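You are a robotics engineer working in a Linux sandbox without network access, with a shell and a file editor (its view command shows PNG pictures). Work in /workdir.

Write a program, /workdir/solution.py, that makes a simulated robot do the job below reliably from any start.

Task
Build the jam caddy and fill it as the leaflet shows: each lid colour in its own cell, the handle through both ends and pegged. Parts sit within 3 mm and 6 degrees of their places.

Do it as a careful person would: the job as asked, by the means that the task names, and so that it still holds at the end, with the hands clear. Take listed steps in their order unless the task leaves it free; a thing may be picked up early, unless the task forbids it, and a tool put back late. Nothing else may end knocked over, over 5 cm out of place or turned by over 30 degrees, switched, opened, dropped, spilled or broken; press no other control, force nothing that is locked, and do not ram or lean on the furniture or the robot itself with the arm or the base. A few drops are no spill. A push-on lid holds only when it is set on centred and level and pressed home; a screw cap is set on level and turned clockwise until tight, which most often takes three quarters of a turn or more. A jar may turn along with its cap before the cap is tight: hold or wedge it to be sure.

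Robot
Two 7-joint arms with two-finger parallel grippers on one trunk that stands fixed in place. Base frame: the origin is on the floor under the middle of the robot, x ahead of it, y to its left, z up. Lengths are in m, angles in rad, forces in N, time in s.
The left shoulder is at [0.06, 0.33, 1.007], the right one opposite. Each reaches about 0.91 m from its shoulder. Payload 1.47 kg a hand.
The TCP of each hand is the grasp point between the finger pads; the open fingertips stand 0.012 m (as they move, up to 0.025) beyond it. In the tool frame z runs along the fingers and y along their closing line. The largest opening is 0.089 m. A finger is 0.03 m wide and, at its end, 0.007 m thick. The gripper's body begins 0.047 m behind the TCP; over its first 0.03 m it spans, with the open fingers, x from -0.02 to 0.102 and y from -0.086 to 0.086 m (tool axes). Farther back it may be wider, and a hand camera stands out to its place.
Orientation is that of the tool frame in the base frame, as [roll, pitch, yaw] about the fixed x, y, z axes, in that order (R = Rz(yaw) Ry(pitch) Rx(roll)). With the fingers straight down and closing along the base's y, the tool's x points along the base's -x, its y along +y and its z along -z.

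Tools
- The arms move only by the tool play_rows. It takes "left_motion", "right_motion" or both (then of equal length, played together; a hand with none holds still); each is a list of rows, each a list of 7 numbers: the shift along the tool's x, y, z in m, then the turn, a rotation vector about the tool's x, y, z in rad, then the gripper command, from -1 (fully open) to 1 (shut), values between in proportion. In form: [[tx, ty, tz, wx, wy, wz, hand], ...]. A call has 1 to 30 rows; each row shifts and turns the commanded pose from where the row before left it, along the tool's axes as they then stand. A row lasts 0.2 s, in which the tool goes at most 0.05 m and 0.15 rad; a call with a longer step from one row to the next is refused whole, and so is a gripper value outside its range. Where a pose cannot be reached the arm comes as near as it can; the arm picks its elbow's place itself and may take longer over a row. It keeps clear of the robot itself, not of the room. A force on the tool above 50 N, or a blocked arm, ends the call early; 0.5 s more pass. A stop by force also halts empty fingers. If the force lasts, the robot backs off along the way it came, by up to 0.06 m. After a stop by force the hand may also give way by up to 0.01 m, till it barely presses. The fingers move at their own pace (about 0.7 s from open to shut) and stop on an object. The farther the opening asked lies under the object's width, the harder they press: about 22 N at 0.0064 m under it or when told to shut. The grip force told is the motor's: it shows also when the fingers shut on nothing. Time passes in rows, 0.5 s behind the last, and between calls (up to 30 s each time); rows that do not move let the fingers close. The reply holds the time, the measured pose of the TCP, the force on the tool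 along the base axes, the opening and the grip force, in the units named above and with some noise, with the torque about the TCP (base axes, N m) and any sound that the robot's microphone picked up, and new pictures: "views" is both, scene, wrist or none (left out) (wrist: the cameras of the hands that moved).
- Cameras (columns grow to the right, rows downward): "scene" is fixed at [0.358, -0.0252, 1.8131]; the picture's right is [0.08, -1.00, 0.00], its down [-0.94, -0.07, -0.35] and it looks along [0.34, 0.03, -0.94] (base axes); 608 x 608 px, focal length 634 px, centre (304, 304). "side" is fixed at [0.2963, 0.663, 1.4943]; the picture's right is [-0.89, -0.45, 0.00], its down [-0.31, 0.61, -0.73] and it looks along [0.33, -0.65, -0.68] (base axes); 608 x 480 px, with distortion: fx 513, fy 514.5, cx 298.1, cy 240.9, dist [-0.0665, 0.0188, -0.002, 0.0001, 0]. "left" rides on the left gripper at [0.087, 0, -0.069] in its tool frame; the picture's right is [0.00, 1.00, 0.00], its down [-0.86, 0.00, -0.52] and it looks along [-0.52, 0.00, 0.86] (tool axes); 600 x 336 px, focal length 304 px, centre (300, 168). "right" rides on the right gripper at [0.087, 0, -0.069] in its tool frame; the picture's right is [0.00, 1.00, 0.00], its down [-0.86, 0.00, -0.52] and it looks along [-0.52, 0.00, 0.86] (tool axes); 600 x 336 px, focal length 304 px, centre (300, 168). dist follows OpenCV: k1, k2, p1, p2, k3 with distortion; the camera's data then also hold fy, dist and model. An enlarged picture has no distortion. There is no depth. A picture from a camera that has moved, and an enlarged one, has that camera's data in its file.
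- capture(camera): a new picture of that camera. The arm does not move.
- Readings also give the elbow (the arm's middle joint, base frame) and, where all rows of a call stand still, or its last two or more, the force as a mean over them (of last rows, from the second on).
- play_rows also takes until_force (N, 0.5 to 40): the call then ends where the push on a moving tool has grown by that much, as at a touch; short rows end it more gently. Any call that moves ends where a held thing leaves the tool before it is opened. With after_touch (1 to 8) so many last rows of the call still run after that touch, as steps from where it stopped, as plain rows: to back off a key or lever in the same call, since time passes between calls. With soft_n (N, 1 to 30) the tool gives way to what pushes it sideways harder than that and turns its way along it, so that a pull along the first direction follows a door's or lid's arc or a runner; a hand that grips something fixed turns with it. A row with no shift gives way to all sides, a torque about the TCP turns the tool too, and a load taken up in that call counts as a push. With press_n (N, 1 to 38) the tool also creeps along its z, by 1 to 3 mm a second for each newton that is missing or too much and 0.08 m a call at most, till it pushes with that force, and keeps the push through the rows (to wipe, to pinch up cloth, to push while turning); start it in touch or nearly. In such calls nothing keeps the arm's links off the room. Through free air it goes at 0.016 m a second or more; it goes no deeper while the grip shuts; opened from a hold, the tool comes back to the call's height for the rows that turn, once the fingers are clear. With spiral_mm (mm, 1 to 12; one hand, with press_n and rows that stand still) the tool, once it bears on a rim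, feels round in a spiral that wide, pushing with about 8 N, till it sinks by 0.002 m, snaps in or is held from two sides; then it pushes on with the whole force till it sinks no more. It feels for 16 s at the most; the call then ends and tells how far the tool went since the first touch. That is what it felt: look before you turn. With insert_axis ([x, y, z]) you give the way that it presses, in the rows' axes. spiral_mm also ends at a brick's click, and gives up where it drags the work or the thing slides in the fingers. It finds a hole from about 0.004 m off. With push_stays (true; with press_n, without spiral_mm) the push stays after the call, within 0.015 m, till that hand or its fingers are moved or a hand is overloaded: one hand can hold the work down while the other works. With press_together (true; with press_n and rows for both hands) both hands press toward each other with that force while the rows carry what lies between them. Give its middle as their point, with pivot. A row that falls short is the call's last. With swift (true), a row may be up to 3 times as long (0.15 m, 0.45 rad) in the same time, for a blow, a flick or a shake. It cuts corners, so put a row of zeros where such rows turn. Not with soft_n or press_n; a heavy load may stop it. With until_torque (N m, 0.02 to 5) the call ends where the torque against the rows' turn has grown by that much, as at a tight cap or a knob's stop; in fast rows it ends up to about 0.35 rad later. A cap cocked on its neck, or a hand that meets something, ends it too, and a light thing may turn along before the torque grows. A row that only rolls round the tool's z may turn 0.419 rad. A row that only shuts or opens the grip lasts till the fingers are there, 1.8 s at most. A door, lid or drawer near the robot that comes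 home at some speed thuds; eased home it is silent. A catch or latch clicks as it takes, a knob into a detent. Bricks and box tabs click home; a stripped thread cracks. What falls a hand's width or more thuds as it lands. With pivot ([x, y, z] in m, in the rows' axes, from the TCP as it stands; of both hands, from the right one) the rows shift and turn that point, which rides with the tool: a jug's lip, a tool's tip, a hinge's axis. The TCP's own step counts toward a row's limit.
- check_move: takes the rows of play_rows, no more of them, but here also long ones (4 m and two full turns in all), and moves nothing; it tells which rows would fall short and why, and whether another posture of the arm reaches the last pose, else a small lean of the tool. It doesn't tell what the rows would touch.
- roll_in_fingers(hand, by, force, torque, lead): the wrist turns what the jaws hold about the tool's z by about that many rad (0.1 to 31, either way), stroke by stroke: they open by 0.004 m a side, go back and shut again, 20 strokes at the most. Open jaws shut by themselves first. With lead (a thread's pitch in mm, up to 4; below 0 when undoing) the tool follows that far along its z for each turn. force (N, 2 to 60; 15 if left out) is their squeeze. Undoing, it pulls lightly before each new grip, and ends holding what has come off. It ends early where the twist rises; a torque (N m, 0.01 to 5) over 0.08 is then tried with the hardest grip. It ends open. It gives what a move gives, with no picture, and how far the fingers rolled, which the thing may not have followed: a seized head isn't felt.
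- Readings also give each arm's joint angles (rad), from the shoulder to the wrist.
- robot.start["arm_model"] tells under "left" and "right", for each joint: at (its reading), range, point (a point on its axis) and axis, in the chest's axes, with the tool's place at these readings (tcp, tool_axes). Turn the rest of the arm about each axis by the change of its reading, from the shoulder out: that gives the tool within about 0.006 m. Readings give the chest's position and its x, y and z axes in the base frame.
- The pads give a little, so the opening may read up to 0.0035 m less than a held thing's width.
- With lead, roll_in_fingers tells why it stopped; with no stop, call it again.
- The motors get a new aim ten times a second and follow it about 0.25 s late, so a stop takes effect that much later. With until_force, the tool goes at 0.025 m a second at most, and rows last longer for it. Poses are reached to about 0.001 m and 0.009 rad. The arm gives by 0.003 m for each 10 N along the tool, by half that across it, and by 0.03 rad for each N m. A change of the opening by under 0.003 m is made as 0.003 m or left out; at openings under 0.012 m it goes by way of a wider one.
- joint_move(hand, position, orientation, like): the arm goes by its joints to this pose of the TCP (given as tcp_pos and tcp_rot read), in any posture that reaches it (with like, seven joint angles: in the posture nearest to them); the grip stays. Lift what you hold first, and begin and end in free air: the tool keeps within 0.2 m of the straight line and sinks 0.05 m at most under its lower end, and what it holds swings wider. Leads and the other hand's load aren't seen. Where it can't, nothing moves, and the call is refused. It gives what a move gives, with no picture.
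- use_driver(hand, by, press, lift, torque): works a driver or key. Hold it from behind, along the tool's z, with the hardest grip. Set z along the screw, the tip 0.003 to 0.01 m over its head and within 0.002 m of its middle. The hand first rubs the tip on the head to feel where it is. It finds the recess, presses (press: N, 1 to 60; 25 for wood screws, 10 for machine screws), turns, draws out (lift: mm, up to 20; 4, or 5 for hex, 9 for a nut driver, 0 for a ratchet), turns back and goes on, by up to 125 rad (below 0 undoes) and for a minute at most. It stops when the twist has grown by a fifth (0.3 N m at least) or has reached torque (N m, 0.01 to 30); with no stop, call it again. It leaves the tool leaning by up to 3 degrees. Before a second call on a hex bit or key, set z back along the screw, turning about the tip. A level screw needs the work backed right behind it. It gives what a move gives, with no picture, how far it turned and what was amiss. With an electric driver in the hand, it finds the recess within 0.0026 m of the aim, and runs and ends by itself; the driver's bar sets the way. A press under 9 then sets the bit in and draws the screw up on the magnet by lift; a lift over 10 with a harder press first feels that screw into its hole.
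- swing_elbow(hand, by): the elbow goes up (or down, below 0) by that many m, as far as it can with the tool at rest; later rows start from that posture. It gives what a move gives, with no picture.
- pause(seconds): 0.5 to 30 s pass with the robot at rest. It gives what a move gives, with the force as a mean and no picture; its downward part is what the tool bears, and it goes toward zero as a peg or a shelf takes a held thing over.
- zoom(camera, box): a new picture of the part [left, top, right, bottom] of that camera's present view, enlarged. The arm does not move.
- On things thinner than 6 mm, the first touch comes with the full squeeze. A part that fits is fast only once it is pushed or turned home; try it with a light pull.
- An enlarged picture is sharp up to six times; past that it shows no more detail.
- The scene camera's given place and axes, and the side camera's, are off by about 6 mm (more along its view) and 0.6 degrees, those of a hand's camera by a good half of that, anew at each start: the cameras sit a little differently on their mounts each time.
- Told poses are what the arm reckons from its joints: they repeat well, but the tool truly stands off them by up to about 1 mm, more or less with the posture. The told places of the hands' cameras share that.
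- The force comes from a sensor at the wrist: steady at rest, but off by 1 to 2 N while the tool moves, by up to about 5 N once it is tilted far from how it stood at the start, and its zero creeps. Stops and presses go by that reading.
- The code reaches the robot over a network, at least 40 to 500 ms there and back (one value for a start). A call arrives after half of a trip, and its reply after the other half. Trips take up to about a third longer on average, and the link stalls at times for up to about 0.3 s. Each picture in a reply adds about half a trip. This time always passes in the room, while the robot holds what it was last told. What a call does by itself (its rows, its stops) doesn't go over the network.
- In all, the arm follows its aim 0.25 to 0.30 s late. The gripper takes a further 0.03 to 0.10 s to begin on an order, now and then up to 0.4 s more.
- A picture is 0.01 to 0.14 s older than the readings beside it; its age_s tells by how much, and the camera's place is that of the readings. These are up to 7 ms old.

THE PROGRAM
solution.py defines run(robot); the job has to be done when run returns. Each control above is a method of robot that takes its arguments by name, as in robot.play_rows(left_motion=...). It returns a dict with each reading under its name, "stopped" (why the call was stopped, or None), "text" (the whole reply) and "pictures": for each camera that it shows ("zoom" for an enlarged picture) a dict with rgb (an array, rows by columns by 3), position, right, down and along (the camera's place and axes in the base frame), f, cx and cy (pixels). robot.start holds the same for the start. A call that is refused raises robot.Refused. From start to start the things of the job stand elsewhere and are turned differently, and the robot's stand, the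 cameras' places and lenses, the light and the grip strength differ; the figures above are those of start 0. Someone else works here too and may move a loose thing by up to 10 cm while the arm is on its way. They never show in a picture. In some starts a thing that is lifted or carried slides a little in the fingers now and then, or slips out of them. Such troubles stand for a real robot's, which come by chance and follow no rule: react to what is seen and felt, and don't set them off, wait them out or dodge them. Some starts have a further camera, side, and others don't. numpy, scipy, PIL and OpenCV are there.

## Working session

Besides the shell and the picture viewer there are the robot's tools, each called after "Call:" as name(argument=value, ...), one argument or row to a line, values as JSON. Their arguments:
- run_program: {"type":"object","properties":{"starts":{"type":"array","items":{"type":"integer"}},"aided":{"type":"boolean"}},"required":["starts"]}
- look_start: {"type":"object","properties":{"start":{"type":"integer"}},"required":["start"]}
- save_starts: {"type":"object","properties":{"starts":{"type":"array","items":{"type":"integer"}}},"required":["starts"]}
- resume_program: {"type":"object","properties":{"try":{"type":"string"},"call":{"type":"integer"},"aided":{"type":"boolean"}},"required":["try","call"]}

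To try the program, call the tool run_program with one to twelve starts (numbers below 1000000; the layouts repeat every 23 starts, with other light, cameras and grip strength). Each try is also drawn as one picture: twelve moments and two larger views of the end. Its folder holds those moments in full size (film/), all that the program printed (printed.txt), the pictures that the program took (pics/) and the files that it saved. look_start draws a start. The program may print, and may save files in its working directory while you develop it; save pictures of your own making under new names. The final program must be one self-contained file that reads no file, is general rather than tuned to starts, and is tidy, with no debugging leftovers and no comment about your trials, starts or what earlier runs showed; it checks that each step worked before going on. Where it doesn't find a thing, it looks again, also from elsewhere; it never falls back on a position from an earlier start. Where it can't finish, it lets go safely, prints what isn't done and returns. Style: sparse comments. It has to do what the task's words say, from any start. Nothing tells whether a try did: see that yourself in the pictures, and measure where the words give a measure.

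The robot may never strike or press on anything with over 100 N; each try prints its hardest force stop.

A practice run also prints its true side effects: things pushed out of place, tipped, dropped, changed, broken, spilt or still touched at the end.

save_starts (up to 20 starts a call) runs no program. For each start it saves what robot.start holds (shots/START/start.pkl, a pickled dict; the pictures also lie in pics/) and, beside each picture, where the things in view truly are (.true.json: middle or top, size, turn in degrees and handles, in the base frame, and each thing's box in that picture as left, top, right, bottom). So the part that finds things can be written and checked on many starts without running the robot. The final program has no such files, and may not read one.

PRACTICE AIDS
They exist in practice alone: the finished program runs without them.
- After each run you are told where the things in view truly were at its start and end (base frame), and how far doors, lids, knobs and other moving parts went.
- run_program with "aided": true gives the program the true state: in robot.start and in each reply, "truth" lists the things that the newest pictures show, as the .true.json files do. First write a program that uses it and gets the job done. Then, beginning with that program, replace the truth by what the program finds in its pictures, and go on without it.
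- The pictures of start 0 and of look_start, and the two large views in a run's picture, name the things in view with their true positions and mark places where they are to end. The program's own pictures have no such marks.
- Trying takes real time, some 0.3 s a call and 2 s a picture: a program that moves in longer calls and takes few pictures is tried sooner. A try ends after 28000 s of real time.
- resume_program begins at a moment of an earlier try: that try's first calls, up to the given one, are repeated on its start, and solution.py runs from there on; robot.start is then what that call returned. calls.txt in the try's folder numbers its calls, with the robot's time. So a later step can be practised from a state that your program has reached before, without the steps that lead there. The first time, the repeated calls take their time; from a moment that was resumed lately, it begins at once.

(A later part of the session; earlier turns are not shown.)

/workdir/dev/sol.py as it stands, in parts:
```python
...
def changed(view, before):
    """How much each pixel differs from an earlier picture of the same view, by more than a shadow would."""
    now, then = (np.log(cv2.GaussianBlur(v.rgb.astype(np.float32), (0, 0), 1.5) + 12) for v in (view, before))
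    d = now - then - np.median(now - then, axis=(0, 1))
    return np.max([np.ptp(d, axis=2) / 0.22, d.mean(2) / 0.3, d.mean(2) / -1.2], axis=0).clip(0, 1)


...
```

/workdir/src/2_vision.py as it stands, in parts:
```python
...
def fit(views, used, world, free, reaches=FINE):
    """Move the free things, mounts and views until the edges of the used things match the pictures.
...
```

Call:
run_program(
  starts=[149,257,262,37,200,265,256,281,194,39,258,243],
  aided=true,
)

```text
start 149: the program ran to its end; ended at 1141 s after 630 calls; force stops 0; side effects: none; picture: runs/036_start149/film.png
truly, at the start (base frame, m): caddy frame middle [0.721, -0.025, 0.795], turned -92.0 degrees; side slat middle [0.583, 0.28, 0.748], turned -92.0 degrees; side slat middle [0.638, 0.278, 0.748], turned -92.0 degrees; long divider middle [0.696, 0.276, 0.748], turned -92.0 degrees; short divider middle [0.758, 0.344, 0.748], turned -92.0 degrees; short divider middle [0.752, 0.199, 0.748], turned -92.0 degrees; strawberry jam jar middle [0.65, -0.318, 0.76], turned -117.0 degrees; apricot jam jar middle [0.561, -0.399, 0.76], turned -100.0 degrees; plum jam jar middle [0.653, -0.233, 0.76], turned -83.0 degrees; gooseberry jam jar middle [0.565, -0.314, 0.76], turned -116.0 degrees; blueberry jam jar middle [0.646, -0.403, 0.76], turned -99.0 degrees; lemon jam jar middle [0.568, -0.229, 0.76], turned -82.0 degrees; handle bar middle [0.73, -0.316, 0.749], turned -92.0 degrees; peg middle [0.582, 0.14, 0.752], turned -92.0 degrees; peg middle [0.652, 0.138, 0.752], turned -92.0 degrees; scrap tin middle [0.715, 0.71, 0.734], turned -90.0 degrees
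truly, at the end (base frame, m): caddy frame middle [0.598, -0.013, 0.795], turned -90.0 degrees; side slat middle [0.657, -0.013, 0.756], turned -90.0 degrees; side slat middle [0.539, -0.013, 0.756], turned -90.0 degrees; long divider middle [0.598, -0.013, 0.756], turned -90.0 degrees; short divider middle [0.598, 0.014, 0.756], turned -180.0 degrees; short divider middle [0.598, -0.041, 0.756], turned 0.0 degrees; strawberry jam jar middle [0.568, 0.043, 0.768], turned -114.0 degrees; apricot jam jar middle [0.568, -0.013, 0.768], turned 17.0 degrees; plum jam jar middle [0.566, -0.068, 0.768], turned -80.0 degrees; gooseberry jam jar middle [0.628, 0.043, 0.768], turned -97.0 degrees; blueberry jam jar middle [0.629, -0.014, 0.768], turned 11.0 degrees; lemon jam jar middle [0.629, -0.068, 0.768], turned -78.0 degrees; handle bar middle [0.598, -0.015, 0.838], turned 90.0 degrees; peg middle [0.598, 0.087, 0.846], turned -45.0 degrees; peg middle [0.598, -0.118, 0.844], turned -45.0 degrees; cream work board middle [0.781, -0.028, 0.738], turned -92.0 degrees
Trying again: the blue jar has slipped from the fingers.
The caddy is built and filled.

start 257: the program ran to its end; ended at 922 s after 621 calls; force stops 0; side effects: none; picture: runs/036_start257/film.png
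truly, at the start (base frame, m): caddy frame middle [0.731, -0.01, 0.795], turned -92.0 degrees; side slat middle [0.589, 0.294, 0.748], turned -92.0 degrees; side slat middle [0.644, 0.293, 0.748], turned -92.0 degrees; long divider middle [0.702, 0.291, 0.748], turned -92.0 degrees; short divider middle [0.763, 0.36, 0.748], turned -92.0 degrees; short divider middle [0.759, 0.215, 0.748], turned -92.0 degrees; strawberry jam jar middle [0.663, -0.303, 0.76], turned -117.0 degrees; apricot jam jar middle [0.576, -0.386, 0.76], turned -100.0 degrees; plum jam jar middle [0.665, -0.218, 0.76], turned -83.0 degrees; gooseberry jam jar middle [0.578, -0.301, 0.76], turned -116.0 degrees; blueberry jam jar middle [0.661, -0.388, 0.76], turned -99.0 degrees; lemon jam jar middle [0.58, -0.216, 0.76], turned -82.0 degrees; handle bar middle [0.743, -0.3, 0.749], turned -92.0 degrees; peg middle [0.59, 0.154, 0.752], turned -92.0 degrees; peg middle [0.66, 0.152, 0.752], turned -92.0 degrees; scrap tin middle [0.715, 0.71, 0.734], turned -90.0 degrees
truly, at the end (base frame, m): caddy frame middle [0.617, -0.004, 0.795], turned -91.0 degrees; side slat middle [0.676, -0.004, 0.756], turned -91.0 degrees; side slat middle [0.558, -0.003, 0.756], turned -91.0 degrees; long divider middle [0.617, -0.004, 0.756], turned -91.0 degrees; short divider middle [0.618, 0.023, 0.756], turned 180.0 degrees; short divider middle [0.617, -0.032, 0.756], turned -1.0 degrees; strawberry jam jar middle [0.588, 0.053, 0.768], turned -118.0 degrees; apricot jam jar middle [0.587, -0.003, 0.768], turned -68.0 degrees; plum jam jar middle [0.587, -0.058, 0.768], turned -83.0 degrees; gooseberry jam jar middle [0.649, 0.051, 0.768], turned -100.0 degrees; blueberry jam jar middle [0.648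, -0.003, 0.768], turned 80.0 degrees; lemon jam jar middle [0.648, -0.06, 0.768], turned -81.0 degrees; handle bar middle [0.617, -0.004, 0.838], turned -91.0 degrees; peg middle [0.618, 0.098, 0.844], turned -47.0 degrees; peg middle [0.615, -0.106, 0.844], turned -61.0 degrees; cream work board middle [0.791, -0.011, 0.738], turned -92.0 degrees
The caddy is built and filled.

start 262: the program ran to its end; ended at 1037 s after 726 calls; force stops 0; side effects: jc peg2 on the floor; picture: runs/036_start262/film.png
truly, at the start (base frame, m): caddy frame middle [0.743, -0.07, 0.795], turned -93.0 degrees; side slat middle [0.607, 0.236, 0.748], turned -93.0 degrees; side slat middle [0.662, 0.234, 0.748], turned -93.0 degrees; long divider middle [0.72, 0.231, 0.748], turned -93.0 degrees; short divider middle [0.782, 0.299, 0.748], turned -93.0 degrees; short divider middle [0.776, 0.154, 0.748], turned -93.0 degrees; strawberry jam jar middle [0.67, -0.362, 0.76], turned -118.0 degrees; apricot jam jar middle [0.582, -0.443, 0.76], turned -101.0 degrees; plum jam jar middle [0.674, -0.277, 0.76], turned -84.0 degrees; gooseberry jam jar middle [0.585, -0.358, 0.76], turned -117.0 degrees; blueberry jam jar middle [0.667, -0.447, 0.76], turned -100.0 degrees; lemon jam jar middle [0.589, -0.273, 0.76], turned -83.0 degrees; handle bar middle [0.75, -0.361, 0.749], turned -93.0 degrees; peg middle [0.606, 0.096, 0.752], turned -93.0 degrees; peg middle [0.676, 0.093, 0.752], turned -93.0 degrees
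truly, at the end (base frame, m): caddy frame middle [0.624, -0.075, 0.795], turned -90.0 degrees; side slat middle [0.684, -0.075, 0.756], turned -90.0 degrees; side slat middle [0.565, -0.075, 0.756], turned -90.0 degrees; long divider middle [0.624, -0.075, 0.756], turned -90.0 degrees; short divider middle [0.624, -0.048, 0.756], turned 180.0 degrees; short divider middle [0.624, -0.103, 0.756], turned 0.0 degrees; strawberry jam jar middle [0.594, -0.018, 0.768], turned -114.0 degrees; apricot jam jar middle [0.594, -0.074, 0.768], turned 8.0 degrees; plum jam jar middle [0.594, -0.13, 0.768], turned -80.0 degrees; gooseberry jam jar middle [0.656, -0.018, 0.768], turned -85.0 degrees; blueberry jam jar middle [0.655, -0.074, 0.768], turned 69.0 degrees; lemon jam jar middle [0.656, -0.13, 0.768], turned -79.0 degrees; handle bar middle [0.625, -0.075, 0.838], turned 90.0 degrees; peg middle [0.624, 0.027, 0.844], turned -39.0 degrees; peg middle [1.109, 0.574, 0.011], turned -109.0 degrees; cream work board middle [0.803, -0.073, 0.738], turned -93.0 degrees
Trying again: the peg has slipped from the fingers.
Trying again: the peg is not to be found.
Trying again: the peg is not to be found.
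Trying again: the peg is not to be found.
Trying again: the peg is not to be found.
Not done, because the peg is not to be found. Still to be set in: peg.

start 37: the program ran to its end; ended at 875 s after 588 calls; force stops 0; side effects: none; picture: runs/036_start37/film.png
truly, at the start (base frame, m): caddy frame middle [0.738, -0.065, 0.795], turned -87.0 degrees; side slat middle [0.572, 0.226, 0.748], turned -87.0 degrees; side slat middle [0.627, 0.229, 0.748], turned -87.0 degrees; long divider middle [0.685, 0.233, 0.748], turned -87.0 degrees; short divider middle [0.74, 0.306, 0.748], turned -87.0 degrees; short divider middle [0.748, 0.161, 0.748], turned -87.0 degrees; strawberry jam jar middle [0.695, -0.363, 0.76], turned -112.0 degrees; apricot jam jar middle [0.614, -0.452, 0.76], turned -95.0 degrees; plum jam jar middle [0.69, -0.278, 0.76], turned -78.0 degrees; gooseberry jam jar middle [0.61, -0.367, 0.76], turned -111.0 degrees; blueberry jam jar middle [0.699, -0.448, 0.76], turned -94.0 degrees; lemon jam jar middle [0.605, -0.283, 0.76], turned -77.0 degrees; handle bar middle [0.774, -0.353, 0.749], turned -87.0 degrees; peg middle [0.585, 0.087, 0.752], turned -87.0 degrees; peg middle [0.654, 0.091, 0.752], turned -87.0 degrees
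truly, at the end (base frame, m): caddy frame middle [0.627, -0.078, 0.795], turned -90.0 degrees; side slat middle [0.686, -0.078, 0.756], turned -90.0 degrees; side slat middle [0.568, -0.078, 0.756], turned -90.0 degrees; long divider middle [0.627, -0.078, 0.756], turned -90.0 degrees; short divider middle [0.627, -0.106, 0.756], turned 0.0 degrees; short divider middle [0.627, -0.051, 0.756], turned 0.0 degrees; strawberry jam jar middle [0.596, -0.022, 0.768], turned -114.0 degrees; apricot jam jar middle [0.597, -0.078, 0.768], turned -54.0 degrees; plum jam jar middle [0.596, -0.133, 0.768], turned -83.0 degrees; gooseberry jam jar middle [0.658, -0.021, 0.768], turned -83.0 degrees; blueberry jam jar middle [0.658, -0.077, 0.768], turned -7.0 degrees; lemon jam jar middle [0.658, -0.133, 0.768], turned -80.0 degrees; handle bar middle [0.627, -0.077, 0.838], turned 90.0 degrees; peg middle [0.627, 0.024, 0.844], turned -14.0 degrees; peg middle [0.627, -0.179, 0.844], turned -17.0 degrees; cream work board middle [0.798, -0.062, 0.738], turned -87.0 degrees
The caddy is built and filled.

start 200: the program ran to its end; ended at 862 s after 582 calls; force stops 0; side effects: none; picture: runs/036_start200/film.png
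truly, at the start (base frame, m): caddy frame middle [0.726, 0.056, 0.795], turned -89.0 degrees; side slat middle [0.571, 0.353, 0.748], turned -89.0 degrees; side slat middle [0.626, 0.354, 0.748], turned -89.0 degrees; long divider middle [0.684, 0.355, 0.748], turned -89.0 degrees; short divider middle [0.742, 0.426, 0.748], turned -89.0 degrees; short divider middle [0.744, 0.281, 0.748], turned -89.0 degrees; strawberry jam jar middle [0.671, -0.24, 0.76], turned -114.0 degrees; apricot jam jar middle [0.587, -0.327, 0.76], turned -97.0 degrees; plum jam jar middle [0.67, -0.155, 0.76], turned -80.0 degrees; gooseberry jam jar middle [0.586, -0.242, 0.76], turned -113.0 degrees; blueberry jam jar middle [0.672, -0.325, 0.76], turned -96.0 degrees; lemon jam jar middle [0.585, -0.157, 0.76], turned -79.0 degrees; handle bar middle [0.751, -0.234, 0.749], turned -89.0 degrees; peg middle [0.578, 0.213, 0.752], turned -89.0 degrees; peg middle [0.648, 0.214, 0.752], turned -89.0 degrees
truly, at the end (base frame, m): caddy frame middle [0.613, 0.039, 0.795], turned -89.0 degrees; side slat middle [0.672, 0.04, 0.756], turned -89.0 degrees; side slat middle [0.555, 0.038, 0.756], turned -89.0 degrees; long divider middle [0.614, 0.039, 0.756], turned -89.0 degrees; short divider middle [0.613, 0.011, 0.756], turned -179.0 degrees; short divider middle [0.613, 0.067, 0.756], turned 1.0 degrees; strawberry jam jar middle [0.582, 0.096, 0.768], turned -114.0 degrees; apricot jam jar middle [0.583, 0.038, 0.768], turned -82.0 degrees; plum jam jar middle [0.583, -0.016, 0.768], turned -82.0 degrees; gooseberry jam jar middle [0.644, 0.095, 0.768], turned -100.0 degrees; blueberry jam jar middle [0.644, 0.04, 0.768], turned 53.0 degrees; lemon jam jar middle [0.645,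 -0.016, 0.768], turned -81.0 degrees; handle bar middle [0.614, 0.039, 0.838], turned -89.0 degrees; peg middle [0.613, 0.14, 0.844], turned -46.0 degrees; peg middle [0.615, -0.062, 0.844], turned -41.0 degrees; cream work board middle [0.786, 0.057, 0.738], turned -89.0 degrees
The caddy is built and filled.

start 265: the program ran to its end; ended at 1037 s after 623 calls; force stops 0; side effects: none; picture: runs/036_start265/film.png
truly, at the start (base frame, m): caddy frame middle [0.734, -0.024, 0.795], turned -91.0 degrees; side slat middle [0.591, 0.279, 0.748], turned -91.0 degrees; side slat middle [0.646, 0.278, 0.748], turned -91.0 degrees; long divider middle [0.704, 0.277, 0.748], turned -91.0 degrees; short divider middle [0.764, 0.345, 0.748], turned -91.0 degrees; short divider middle [0.761, 0.2, 0.748], turned -91.0 degrees; strawberry jam jar middle [0.668, -0.318, 0.76], turned -116.0 degrees; apricot jam jar middle [0.581, -0.401, 0.76], turned -99.0 degrees; plum jam jar middle [0.67, -0.233, 0.76], turned -82.0 degrees; gooseberry jam jar middle [0.583, -0.316, 0.76], turned -115.0 degrees; blueberry jam jar middle [0.666, -0.403, 0.76], turned -98.0 degrees; lemon jam jar middle [0.585, -0.231, 0.76], turned -81.0 degrees; handle bar middle [0.748, -0.314, 0.749], turned -91.0 degrees; peg middle [0.593, 0.139, 0.752], turned -91.0 degrees; peg middle [0.663, 0.138, 0.752], turned -91.0 degrees
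truly, at the end (base frame, m): caddy frame middle [0.607, -0.018, 0.795], turned -90.0 degrees; side slat middle [0.666, -0.017, 0.756], turned -90.0 degrees; side slat middle [0.548, -0.018, 0.756], turned -90.0 degrees; long divider middle [0.607, -0.017, 0.756], turned -90.0 degrees; short divider middle [0.607, 0.011, 0.756], turned 179.0 degrees; short divider middle [0.607, -0.046, 0.756], turned 0.0 degrees; strawberry jam jar middle [0.578, 0.038, 0.768], turned -114.0 degrees; apricot jam jar middle [0.578, -0.018, 0.768], turned -71.0 degrees; plum jam jar middle [0.578, -0.073, 0.768], turned -84.0 degrees; gooseberry jam jar middle [0.638, 0.038, 0.768], turned -100.0 degrees; blueberry jam jar middle [0.64, -0.018, 0.768], turned 62.0 degrees; lemon jam jar middle [0.639, -0.073, 0.768], turned -82.0 degrees; handle bar middle [0.608, -0.017, 0.838], turned 90.0 degrees; peg middle [0.607, 0.086, 0.844], turned -75.0 degrees; peg middle [0.609, -0.118, 0.844], turned -73.0 degrees; cream work board middle [0.794, -0.025, 0.738], turned -91.0 degrees
Trying again: the short divider has slipped from the fingers.
The caddy is built and filled.

start 256: the program ran to its end; ended at 1160 s after 645 calls; force stops 0; side effects: none; picture: runs/036_start256/film.png
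truly, at the start (base frame, m): caddy frame middle [0.745, -0.028, 0.795], turned -92.0 degrees; side slat middle [0.606, 0.277, 0.748], turned -92.0 degrees; side slat middle [0.661, 0.275, 0.748], turned -92.0 degrees; long divider middle [0.719, 0.273, 0.748], turned -92.0 degrees; short divider middle [0.78, 0.341, 0.748], turned -92.0 degrees; short divider middle [0.775, 0.196, 0.748], turned -92.0 degrees; strawberry jam jar middle [0.675, -0.321, 0.76], turned -117.0 degrees; apricot jam jar middle [0.587, -0.403, 0.76], turned -100.0 degrees; plum jam jar middle [0.678, -0.236, 0.76], turned -83.0 degrees; gooseberry jam jar middle [0.59, -0.318, 0.76], turned -116.0 degrees; blueberry jam jar middle [0.672, -0.406, 0.76], turned -99.0 degrees; lemon jam jar middle [0.593, -0.233, 0.76], turned -82.0 degrees; handle bar middle [0.755, -0.319, 0.749], turned -92.0 degrees; peg middle [0.606, 0.137, 0.752], turned -92.0 degrees; peg middle [0.676, 0.134, 0.752], turned -92.0 degrees
truly, at the end (base frame, m): caddy frame middle [0.631, -0.029, 0.795], turned -89.0 degrees; side slat middle [0.69, -0.028, 0.756], turned -89.0 degrees; side slat middle [0.572, -0.03, 0.756], turned -89.0 degrees; long divider middle [0.631, -0.029, 0.756], turned -89.0 degrees; short divider middle [0.631, -0.002, 0.756], turned -179.0 degrees; short divider middle [0.631, -0.057, 0.756], turned 1.0 degrees; strawberry jam jar middle [0.6, 0.027, 0.768], turned -114.0 degrees; apricot jam jar middle [0.602, -0.029, 0.768], turned -67.0 degrees; plum jam jar middle [0.601, -0.083, 0.768], turned -80.0 degrees; gooseberry jam jar middle [0.661, 0.028, 0.768], turned 54.0 degrees; blueberry jam jar middle [0.661, -0.027, 0.768], turned 54.0 degrees; lemon jam jar middle [0.663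, -0.084, 0.768], turned -79.0 degrees; handle bar middle [0.631, -0.031, 0.838], turned 91.0 degrees; peg middle [0.629, 0.071, 0.844], turned -43.0 degrees; peg middle [0.632, -0.132, 0.844], turned -45.0 degrees; cream work board middle [0.805, -0.03, 0.738], turned -92.0 degrees
The caddy is built and filled.

start 281: the program ran to its end; ended at 1162 s after 713 calls; force stops 0; side effects: none; picture: runs/036_start281/film.png
truly, at the start (base frame, m): caddy frame middle [0.724, -0.042, 0.795], turned -93.0 degrees; side slat middle [0.587, 0.264, 0.748], turned -93.0 degrees; side slat middle [0.642, 0.262, 0.748], turned -93.0 degrees; long divider middle [0.7, 0.259, 0.748], turned -93.0 degrees; short divider middle [0.763, 0.326, 0.748], turned -93.0 degrees; short divider middle [0.756, 0.181, 0.748], turned -93.0 degrees; strawberry jam jar middle [0.65, -0.334, 0.76], turned -118.0 degrees; apricot jam jar middle [0.562, -0.415, 0.76], turned -101.0 degrees; plum jam jar middle [0.654, -0.249, 0.76], turned -84.0 degrees; gooseberry jam jar middle [0.565, -0.33, 0.76], turned -117.0 degrees; blueberry jam jar middle [0.646, -0.419, 0.76], turned -100.0 degrees; lemon jam jar middle [0.569, -0.245, 0.76], turned -83.0 degrees; handle bar middle [0.73, -0.333, 0.749], turned -93.0 degrees; peg middle [0.586, 0.124, 0.752], turned -93.0 degrees; peg middle [0.656, 0.121, 0.752], turned -93.0 degrees
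truly, at the end (base frame, m): caddy frame middle [0.61, -0.034, 0.795], turned -91.0 degrees; side slat middle [0.669, -0.034, 0.756], turned -91.0 degrees; side slat middle [0.551, -0.034, 0.756], turned -91.0 degrees; long divider middle [0.61, -0.034, 0.756], turned -91.0 degrees; short divider middle [0.61, -0.007, 0.756], turned 179.0 degrees; short divider middle [0.609, -0.063, 0.756], turned -1.0 degrees; strawberry jam jar middle [0.581, 0.024, 0.768], turned -115.0 degrees; apricot jam jar middle [0.579, -0.033, 0.768], turned -68.0 degrees; plum jam jar middle [0.579, -0.089, 0.768], turned -83.0 degrees; gooseberry jam jar middle [0.641, 0.022, 0.768], turned -87.0 degrees; blueberry jam jar middle [0.641, -0.035, 0.768], turned 92.0 degrees; lemon jam jar middle [0.641, -0.09, 0.768], turned -80.0 degrees; handle bar middle [0.61, -0.034, 0.838], turned 89.0 degrees; peg middle [0.612, 0.067, 0.844], turned -46.0 degrees; peg middle [0.608, -0.135, 0.844], turned -46.0 degrees; cream work board middle [0.784, -0.045, 0.738], turned -93.0 degrees
Trying again: the blue jar has slipped from the fingers.
The caddy is built and filled.

start 194: the program ran to its end; ended at 916 s after 579 calls; force stops 0; side effects: none; picture: runs/036_start194/film.png
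truly, at the start (base frame, m): caddy frame middle [0.731, -0.041, 0.795], turned -88.0 degrees; side slat middle [0.571, 0.254, 0.748], turned -88.0 degrees; side slat middle [0.626, 0.256, 0.748], turned -88.0 degrees; long divider middle [0.684, 0.258, 0.748], turned -88.0 degrees; short divider middle [0.74, 0.33, 0.748], turned -88.0 degrees; short divider middle [0.745, 0.185, 0.748], turned -88.0 degrees; strawberry jam jar middle [0.681, -0.338, 0.76], turned -113.0 degrees; apricot jam jar middle [0.599, -0.426, 0.76], turned -96.0 degrees; plum jam jar middle [0.678, -0.253, 0.76], turned -79.0 degrees; gooseberry jam jar middle [0.596, -0.341, 0.76], turned -112.0 degrees; blueberry jam jar middle [0.684, -0.423, 0.76], turned -95.0 degrees; lemon jam jar middle [0.593, -0.256, 0.76], turned -78.0 degrees; handle bar middle [0.761, -0.33, 0.749], turned -88.0 degrees; peg middle [0.581, 0.114, 0.752], turned -88.0 degrees; peg middle [0.651, 0.116, 0.752], turned -88.0 degrees
truly, at the end (base frame, m): caddy frame middle [0.615, -0.057, 0.795], turned -90.0 degrees; side slat middle [0.674, -0.056, 0.756], turned -90.0 degrees; side slat middle [0.556, -0.057, 0.756], turned -90.0 degrees; long divider middle [0.615, -0.057, 0.756], turned -90.0 degrees; short divider middle [0.616, -0.085, 0.756], turned 0.0 degrees; short divider middle [0.615, -0.029, 0.756], turned 1.0 degrees; strawberry jam jar middle [0.585, -0.001, 0.768], turned -115.0 degrees; apricot jam jar middle [0.584, -0.058, 0.768], turned -66.0 degrees; plum jam jar middle [0.585, -0.111, 0.768], turned -81.0 degrees; gooseberry jam jar middle [0.646, 0.0, 0.768], turned -83.0 degrees; blueberry jam jar middle [0.647, -0.055, 0.768], turned 68.0 degrees; lemon jam jar middle [0.646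, -0.113, 0.768], turned -79.0 degrees; handle bar middle [0.615, -0.057, 0.838], turned 90.0 degrees; peg middle [0.614, 0.045, 0.844], turned -27.0 degrees; peg middle [0.615, -0.159, 0.844], turned 0.0 degrees; cream work board middle [0.791, -0.039, 0.738], turned -88.0 degrees
The caddy is built and filled.

start 39: the program ran to its end; ended at 611 s after 339 calls; force stops 0; side effects: none; picture: runs/036_start39/film.png
truly, at the start (base frame, m): caddy frame middle [0.726, 0.056, 0.795], turned -89.0 degrees; side slat middle [0.571, 0.353, 0.748], turned -89.0 degrees; side slat middle [0.626, 0.354, 0.748], turned -89.0 degrees; long divider middle [0.684, 0.355, 0.748], turned -89.0 degrees; short divider middle [0.742, 0.426, 0.748], turned -89.0 degrees; short divider middle [0.744, 0.281, 0.748], turned -89.0 degrees; strawberry jam jar middle [0.671, -0.24, 0.76], turned -114.0 degrees; apricot jam jar middle [0.587, -0.327, 0.76], turned -97.0 degrees; plum jam jar middle [0.67, -0.155, 0.76], turned -80.0 degrees; gooseberry jam jar middle [0.586, -0.242, 0.76], turned -113.0 degrees; blueberry jam jar middle [0.672, -0.325, 0.76], turned -96.0 degrees; lemon jam jar middle [0.585, -0.157, 0.76], turned -79.0 degrees; handle bar middle [0.751, -0.234, 0.749], turned -89.0 degrees; peg middle [0.578, 0.213, 0.752], turned -89.0 degrees; peg middle [0.648, 0.214, 0.752], turned -89.0 degrees
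truly, at the end (base frame, m): caddy frame middle [0.613, 0.065, 0.795], turned -89.0 degrees; side slat middle [0.673, 0.065, 0.756], turned -89.0 degrees; side slat middle [0.603, 0.264, 0.748], turned -88.0 degrees; long divider middle [0.684, 0.355, 0.748], turned -89.0 degrees; short divider middle [0.742, 0.426, 0.748], turned -89.0 degrees; short divider middle [0.744, 0.281, 0.748], turned -89.0 degrees; strawberry jam jar middle [0.671, -0.24, 0.76], turned -114.0 degrees; apricot jam jar middle [0.587, -0.327, 0.76], turned -97.0 degrees; plum jam jar middle [0.67, -0.155, 0.76], turned -80.0 degrees; gooseberry jam jar middle [0.586, -0.242, 0.76], turned -113.0 degrees; blueberry jam jar middle [0.672, -0.325, 0.76], turned -96.0 degrees; lemon jam jar middle [0.585, -0.157, 0.76], turned -79.0 degrees; handle bar middle [0.751, -0.234, 0.749], turned -89.0 degrees; peg middle [0.578, 0.213, 0.752], turned -89.0 degrees; peg middle [0.648, 0.214, 0.752], turned -89.0 degrees; cream work board middle [0.786, 0.057, 0.738], turned -89.0 degrees
Trying again: the slat has slipped from the fingers.
Trying again: the slat is not to be found.
Trying again: the slat is not to be found.
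Trying again: the slat is not to be found.
Trying again: the slat is not to be found.
Not done, because the slat is not to be found. Still to be set in: slat, long divider, short divider, short divider, purple jar, orange jar, red jar, yellow jar, blue jar, green jar, handle, peg, peg.

start 258: the program ran to its end; ended at 1070 s after 666 calls; force stops 0; side effects: none; picture: runs/036_start258/film.png
truly, at the start (base frame, m): caddy frame middle [0.724, -0.043, 0.795], turned -93.0 degrees; side slat middle [0.588, 0.264, 0.748], turned -93.0 degrees; side slat middle [0.643, 0.261, 0.748], turned -93.0 degrees; long divider middle [0.7, 0.259, 0.748], turned -93.0 degrees; short divider middle [0.763, 0.326, 0.748], turned -93.0 degrees; short divider middle [0.756, 0.181, 0.748], turned -93.0 degrees; strawberry jam jar middle [0.65, -0.335, 0.76], turned -118.0 degrees; apricot jam jar middle [0.561, -0.416, 0.76], turned -101.0 degrees; plum jam jar middle [0.654, -0.25, 0.76], turned -84.0 degrees; gooseberry jam jar middle [0.565, -0.331, 0.76], turned -117.0 degrees; blueberry jam jar middle [0.646, -0.419, 0.76], turned -100.0 degrees; lemon jam jar middle [0.569, -0.246, 0.76], turned -83.0 degrees; handle bar middle [0.73, -0.333, 0.749], turned -93.0 degrees; peg middle [0.586, 0.124, 0.752], turned -93.0 degrees; peg middle [0.656, 0.121, 0.752], turned -93.0 degrees
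truly, at the end (base frame, m): caddy frame middle [0.61, -0.03, 0.795], turned -91.0 degrees; side slat middle [0.67, -0.03, 0.756], turned -91.0 degrees; side slat middle [0.552, -0.029, 0.756], turned -91.0 degrees; long divider middle [0.611, -0.03, 0.756], turned -91.0 degrees; short divider middle [0.611, -0.003, 0.756], turned 179.0 degrees; short divider middle [0.61, -0.057, 0.756], turned -1.0 degrees; strawberry jam jar middle [0.582, 0.026, 0.768], turned -115.0 degrees; apricot jam jar middle [0.58, -0.029, 0.768], turned 16.0 degrees; plum jam jar middle [0.579, -0.083, 0.768], turned -82.0 degrees; gooseberry jam jar middle [0.644, 0.025, 0.768], turned -101.0 degrees; blueberry jam jar middle [0.641, -0.029, 0.768], turned 67.0 degrees; lemon jam jar middle [0.642, -0.086, 0.768], turned -81.0 degrees; handle bar middle [0.611, -0.03, 0.838], turned 89.0 degrees; peg middle [0.612, 0.071, 0.844], turned -75.0 degrees; peg middle [0.609, -0.132, 0.844], turned -18.0 degrees; cream work board middle [0.784, -0.045, 0.738], turned -93.0 degrees
Trying again: the green jar has slipped from the fingers.
Trying again: the peg has slipped from the fingers.
The caddy is built and filled.

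start 243: the program ran to its end; ended at 1255 s after 673 calls; force stops 0; side effects: none; picture: runs/036_start243/film.png
truly, at the start (base frame, m): caddy frame middle [0.741, -0.035, 0.795], turned -89.0 degrees; side slat middle [0.585, 0.262, 0.748], turned -89.0 degrees; side slat middle [0.64, 0.263, 0.748], turned -89.0 degrees; long divider middle [0.698, 0.264, 0.748], turned -89.0 degrees; short divider middle [0.756, 0.335, 0.748], turned -89.0 degrees; short divider middle [0.759, 0.19, 0.748], turned -89.0 degrees; strawberry jam jar middle [0.687, -0.331, 0.76], turned -114.0 degrees; apricot jam jar middle [0.604, -0.418, 0.76], turned -97.0 degrees; plum jam jar middle [0.686, -0.246, 0.76], turned -80.0 degrees; gooseberry jam jar middle [0.602, -0.333, 0.76], turned -113.0 degrees; blueberry jam jar middle [0.689, -0.416, 0.76], turned -96.0 degrees; lemon jam jar middle [0.601, -0.248, 0.76], turned -79.0 degrees; handle bar middle [0.767, -0.325, 0.749], turned -89.0 degrees; peg middle [0.593, 0.122, 0.752], turned -89.0 degrees; peg middle [0.663, 0.123, 0.752], turned -89.0 degrees
truly, at the end (base frame, m): caddy frame middle [0.628, -0.04, 0.795], turned -90.0 degrees; side slat middle [0.687, -0.039, 0.756], turned -90.0 degrees; side slat middle [0.568, -0.04, 0.756], turned -90.0 degrees; long divider middle [0.627, -0.04, 0.756], turned -90.0 degrees; short divider middle [0.627, -0.067, 0.756], turned 0.0 degrees; short divider middle [0.627, -0.012, 0.756], turned 0.0 degrees; strawberry jam jar middle [0.596, 0.016, 0.768], turned -114.0 degrees; apricot jam jar middle [0.597, -0.039, 0.768], turned -66.0 degrees; plum jam jar middle [0.597, -0.095, 0.768], turned -80.0 degrees; gooseberry jam jar middle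 [0.658, 0.017, 0.768], turned -97.0 degrees; blueberry jam jar middle [0.659, -0.04, 0.768], turned 160.0 degrees; lemon jam jar middle [0.659, -0.095, 0.768], turned -79.0 degrees; handle bar middle [0.627, -0.039, 0.838], turned 90.0 degrees; peg middle [0.627, 0.062, 0.844], turned -39.0 degrees; peg middle [0.628, -0.141, 0.844], turned -42.0 degrees; cream work board middle [0.801, -0.034, 0.738], turned -89.0 degrees
Trying again: the blue jar has slipped from the fingers.
The caddy is built and filled.
```

```bash
cd /workdir
cat > dev/f.sh <<'E'
#!/bin/bash
sed -E 's/ +/ /g; s/play_ //; s/ sp[-0-9]+ j7 [-0-9.]+ ey[-0-9]+//; s/\[ /[/g; s/ \]/]/g; s/stopped in row [0-9]+ \((left|right) hand\)/STOP/; s/: the force on the tool changed.*//; s/frame [0-9.]+\/[0-9.]+ d\[[^]]*\]//; s/ nudge.*//; s/(\/[0-9]+)\.[0-9]+/\1/g' | grep -v -E "^ fit[0-9]+ *$" | cut -c1-${1:-150}
E
chmod +x dev/f.sh; n=$(grep -n -m1 "TROUBLE" runs/036_start262/log.txt | cut -d: -f1); sed -n "$((n-8)),$((n+1))p" runs/036_start262/log.txt | dev/f.sh 200; echo; n=$(grep -n -m1 "TROUBLE" runs/036_start39/log.txt | cut -d: -f1); sed -n "$((n-5)),$((n+110))p" runs/036_start39/log.txt | dev/f.sh | grep -v -E "^ sight.* r0 True" | awk 'NR<8 || !/^ #/' | head -40
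```

```text
 #531 l (665.7,110.1,820.7 h117.09 t160.1) w30.0 F[0.3 0.1 -0.1] 
 sight198 peg r0 True 0.96 0.98 (675.3,93.3,732.0 h-2.69 t0.0) moved 0.1
 #533 l (666.1,110.7,786.2 h117.09 t160.1) w30.0 F[0.5 0.1 0.3] 6 
 #534 l (666.1,110.7,786.5 h117.09 t160.1) w13.7 F[0.27 -0.03 0.3] 
 #535 l (666.5,110.6,812.0 h117.09 t160.1) w13.7 F[0.7 0.2 -0.6] 12 
 #536 l (666.8,111.4,862.1 h117.09 t160.1) w13.7 F[0.1 -0.2 -0.2] 
seat left peg [call 536, 1645s]
 #537 l (631.0,-50.9,938.7 h144.20 t160.0) w0.0 F[0.5 -0.1 -0.3] STOP: the held thing left the tool; the commanded thud
TROUBLE the peg has slipped from the fingers
clear_hands [call 537, 1650s]

 #92 l (626.7,361.3,774.4 h91.09 t160.1) w7.3 F[0.03 0.3 -0.16] 
 #93 l (626.6,361.1,799.1 h91.09 t160.1) w6.7 F[0.3 -0.2 -0.8] 12 
 #94 l (626.4,361.7,849.8 h91.05 t160.2) w6.7 F[0.5 0.9 -0.7] 
seat left slat [call 94, 392s]
 #95 l (590.7,215.2,927.2 h91.18 t160.2) w0.0 F[-0.2 0.6 0.3] STOP: the held thing left the tool; the commanded thud
TROUBLE the slat has slipped from the fingers
clear_hands [call 95, 396s]
check_frame [call 106, 416s]
 settle frame 0.90 0.64 d[-1.01 1.21 0.29 0. 0. 0.13]
draw_frame_near [call 107, 418s]
set_in slat [call 107, 418s]
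recover slat [call 107, 418s]
locate slat [call 110, 422s]
 truth [([0.673, 0.065, 0.756], -89.0, 0, [0.739, 0.773]), ([0.603, 0.264, 0.748], -88.0, 0, [0.731, 0.765])]
 carve46 slat scene 1206px -> False middle [604. 265. 742.] h-178 t1
TROUBLE the slat is not to be found
clear_hands [call 148, 528s]
check_frame [call 152, 533s]
draw_frame_near [call 153, 534s]
set_in slat [call 153, 534s]
recover slat [call 153, 534s]
locate slat [call 156, 539s]
 truth [([0.673, 0.065, 0.756], -89.0, 0, [0.739, 0.773]), ([0.603, 0.264, 0.748], -88.0, 0, [0.731, 0.765])]
 carve65 slat scene 1377px -> False middle [604. 264. 742.] h-178 t1
TROUBLE the slat is not to be found
clear_hands [call 194, 651s]
check_frame [call 198, 655s]
```

```bash
cd /workdir && ls && ls dev | head -120 | tr '\n' ' ' && wc -l src/*.py && ls runs | tail -15 && cp -r src keep/src_036
```

```text
build.sh
dev
fit001.pkl
keep
pics
runs
shots
solution.py
src
start0
__pycache__ cases.pkl cases.py ctl.py cv.py drops.023.json drops.old.json e1.py e2.py e3.py e4.py e5.py ed.py ez.py f.sh fit001.pkl fit002.pkl fit003.pkl fit004.pkl fit005.pkl fit006.pkl fit007.pkl fit008.pkl fit009.pkl fit010.pkl fit011.pkl fitframe.py geo.py ik.py kin.py lg.sh lib.py lp.sh mkdrops.py mos.py options_pegs.json.off park.py pegv.py resume.json show.py sim.py sol.py sv.sh sw.py t1.py t2.py t20.py t21.py t22.py t23.py t24.py t25.py t3.py t30.py t31.py t32.py t4.py t40.py t41.py t42.py t43.py t44.py t45.py t46.py t47.py t5.py t50.py t51.py t52.py t53.py t54.py t6.py t60.py t61.py t62.py t63.py t64.py t65.py t66.py t67.py t68.py t69.py t7.py t70.py t71.py t72.py t73.py t74.py t75.py t76.py t77.py t78.py t79.py t8.py t80.py t81.py t82.py t83.py t84.py t85.py t86.py t87.py t9.py tools.py tr.sh    267 src/1_geometry.py
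   347 src/2_vision.py
   209 src/3_arm.py
   212 src/4_world.py
   928 src/5_job.py
   266 src/9_dev.py
  2229 total
031_start151
031_start152
031_start153
036_start149
036_start194
036_start200
036_start243
036_start256
036_start257
036_start258
036_start262
036_start265
036_start281
036_start37
036_start39
```

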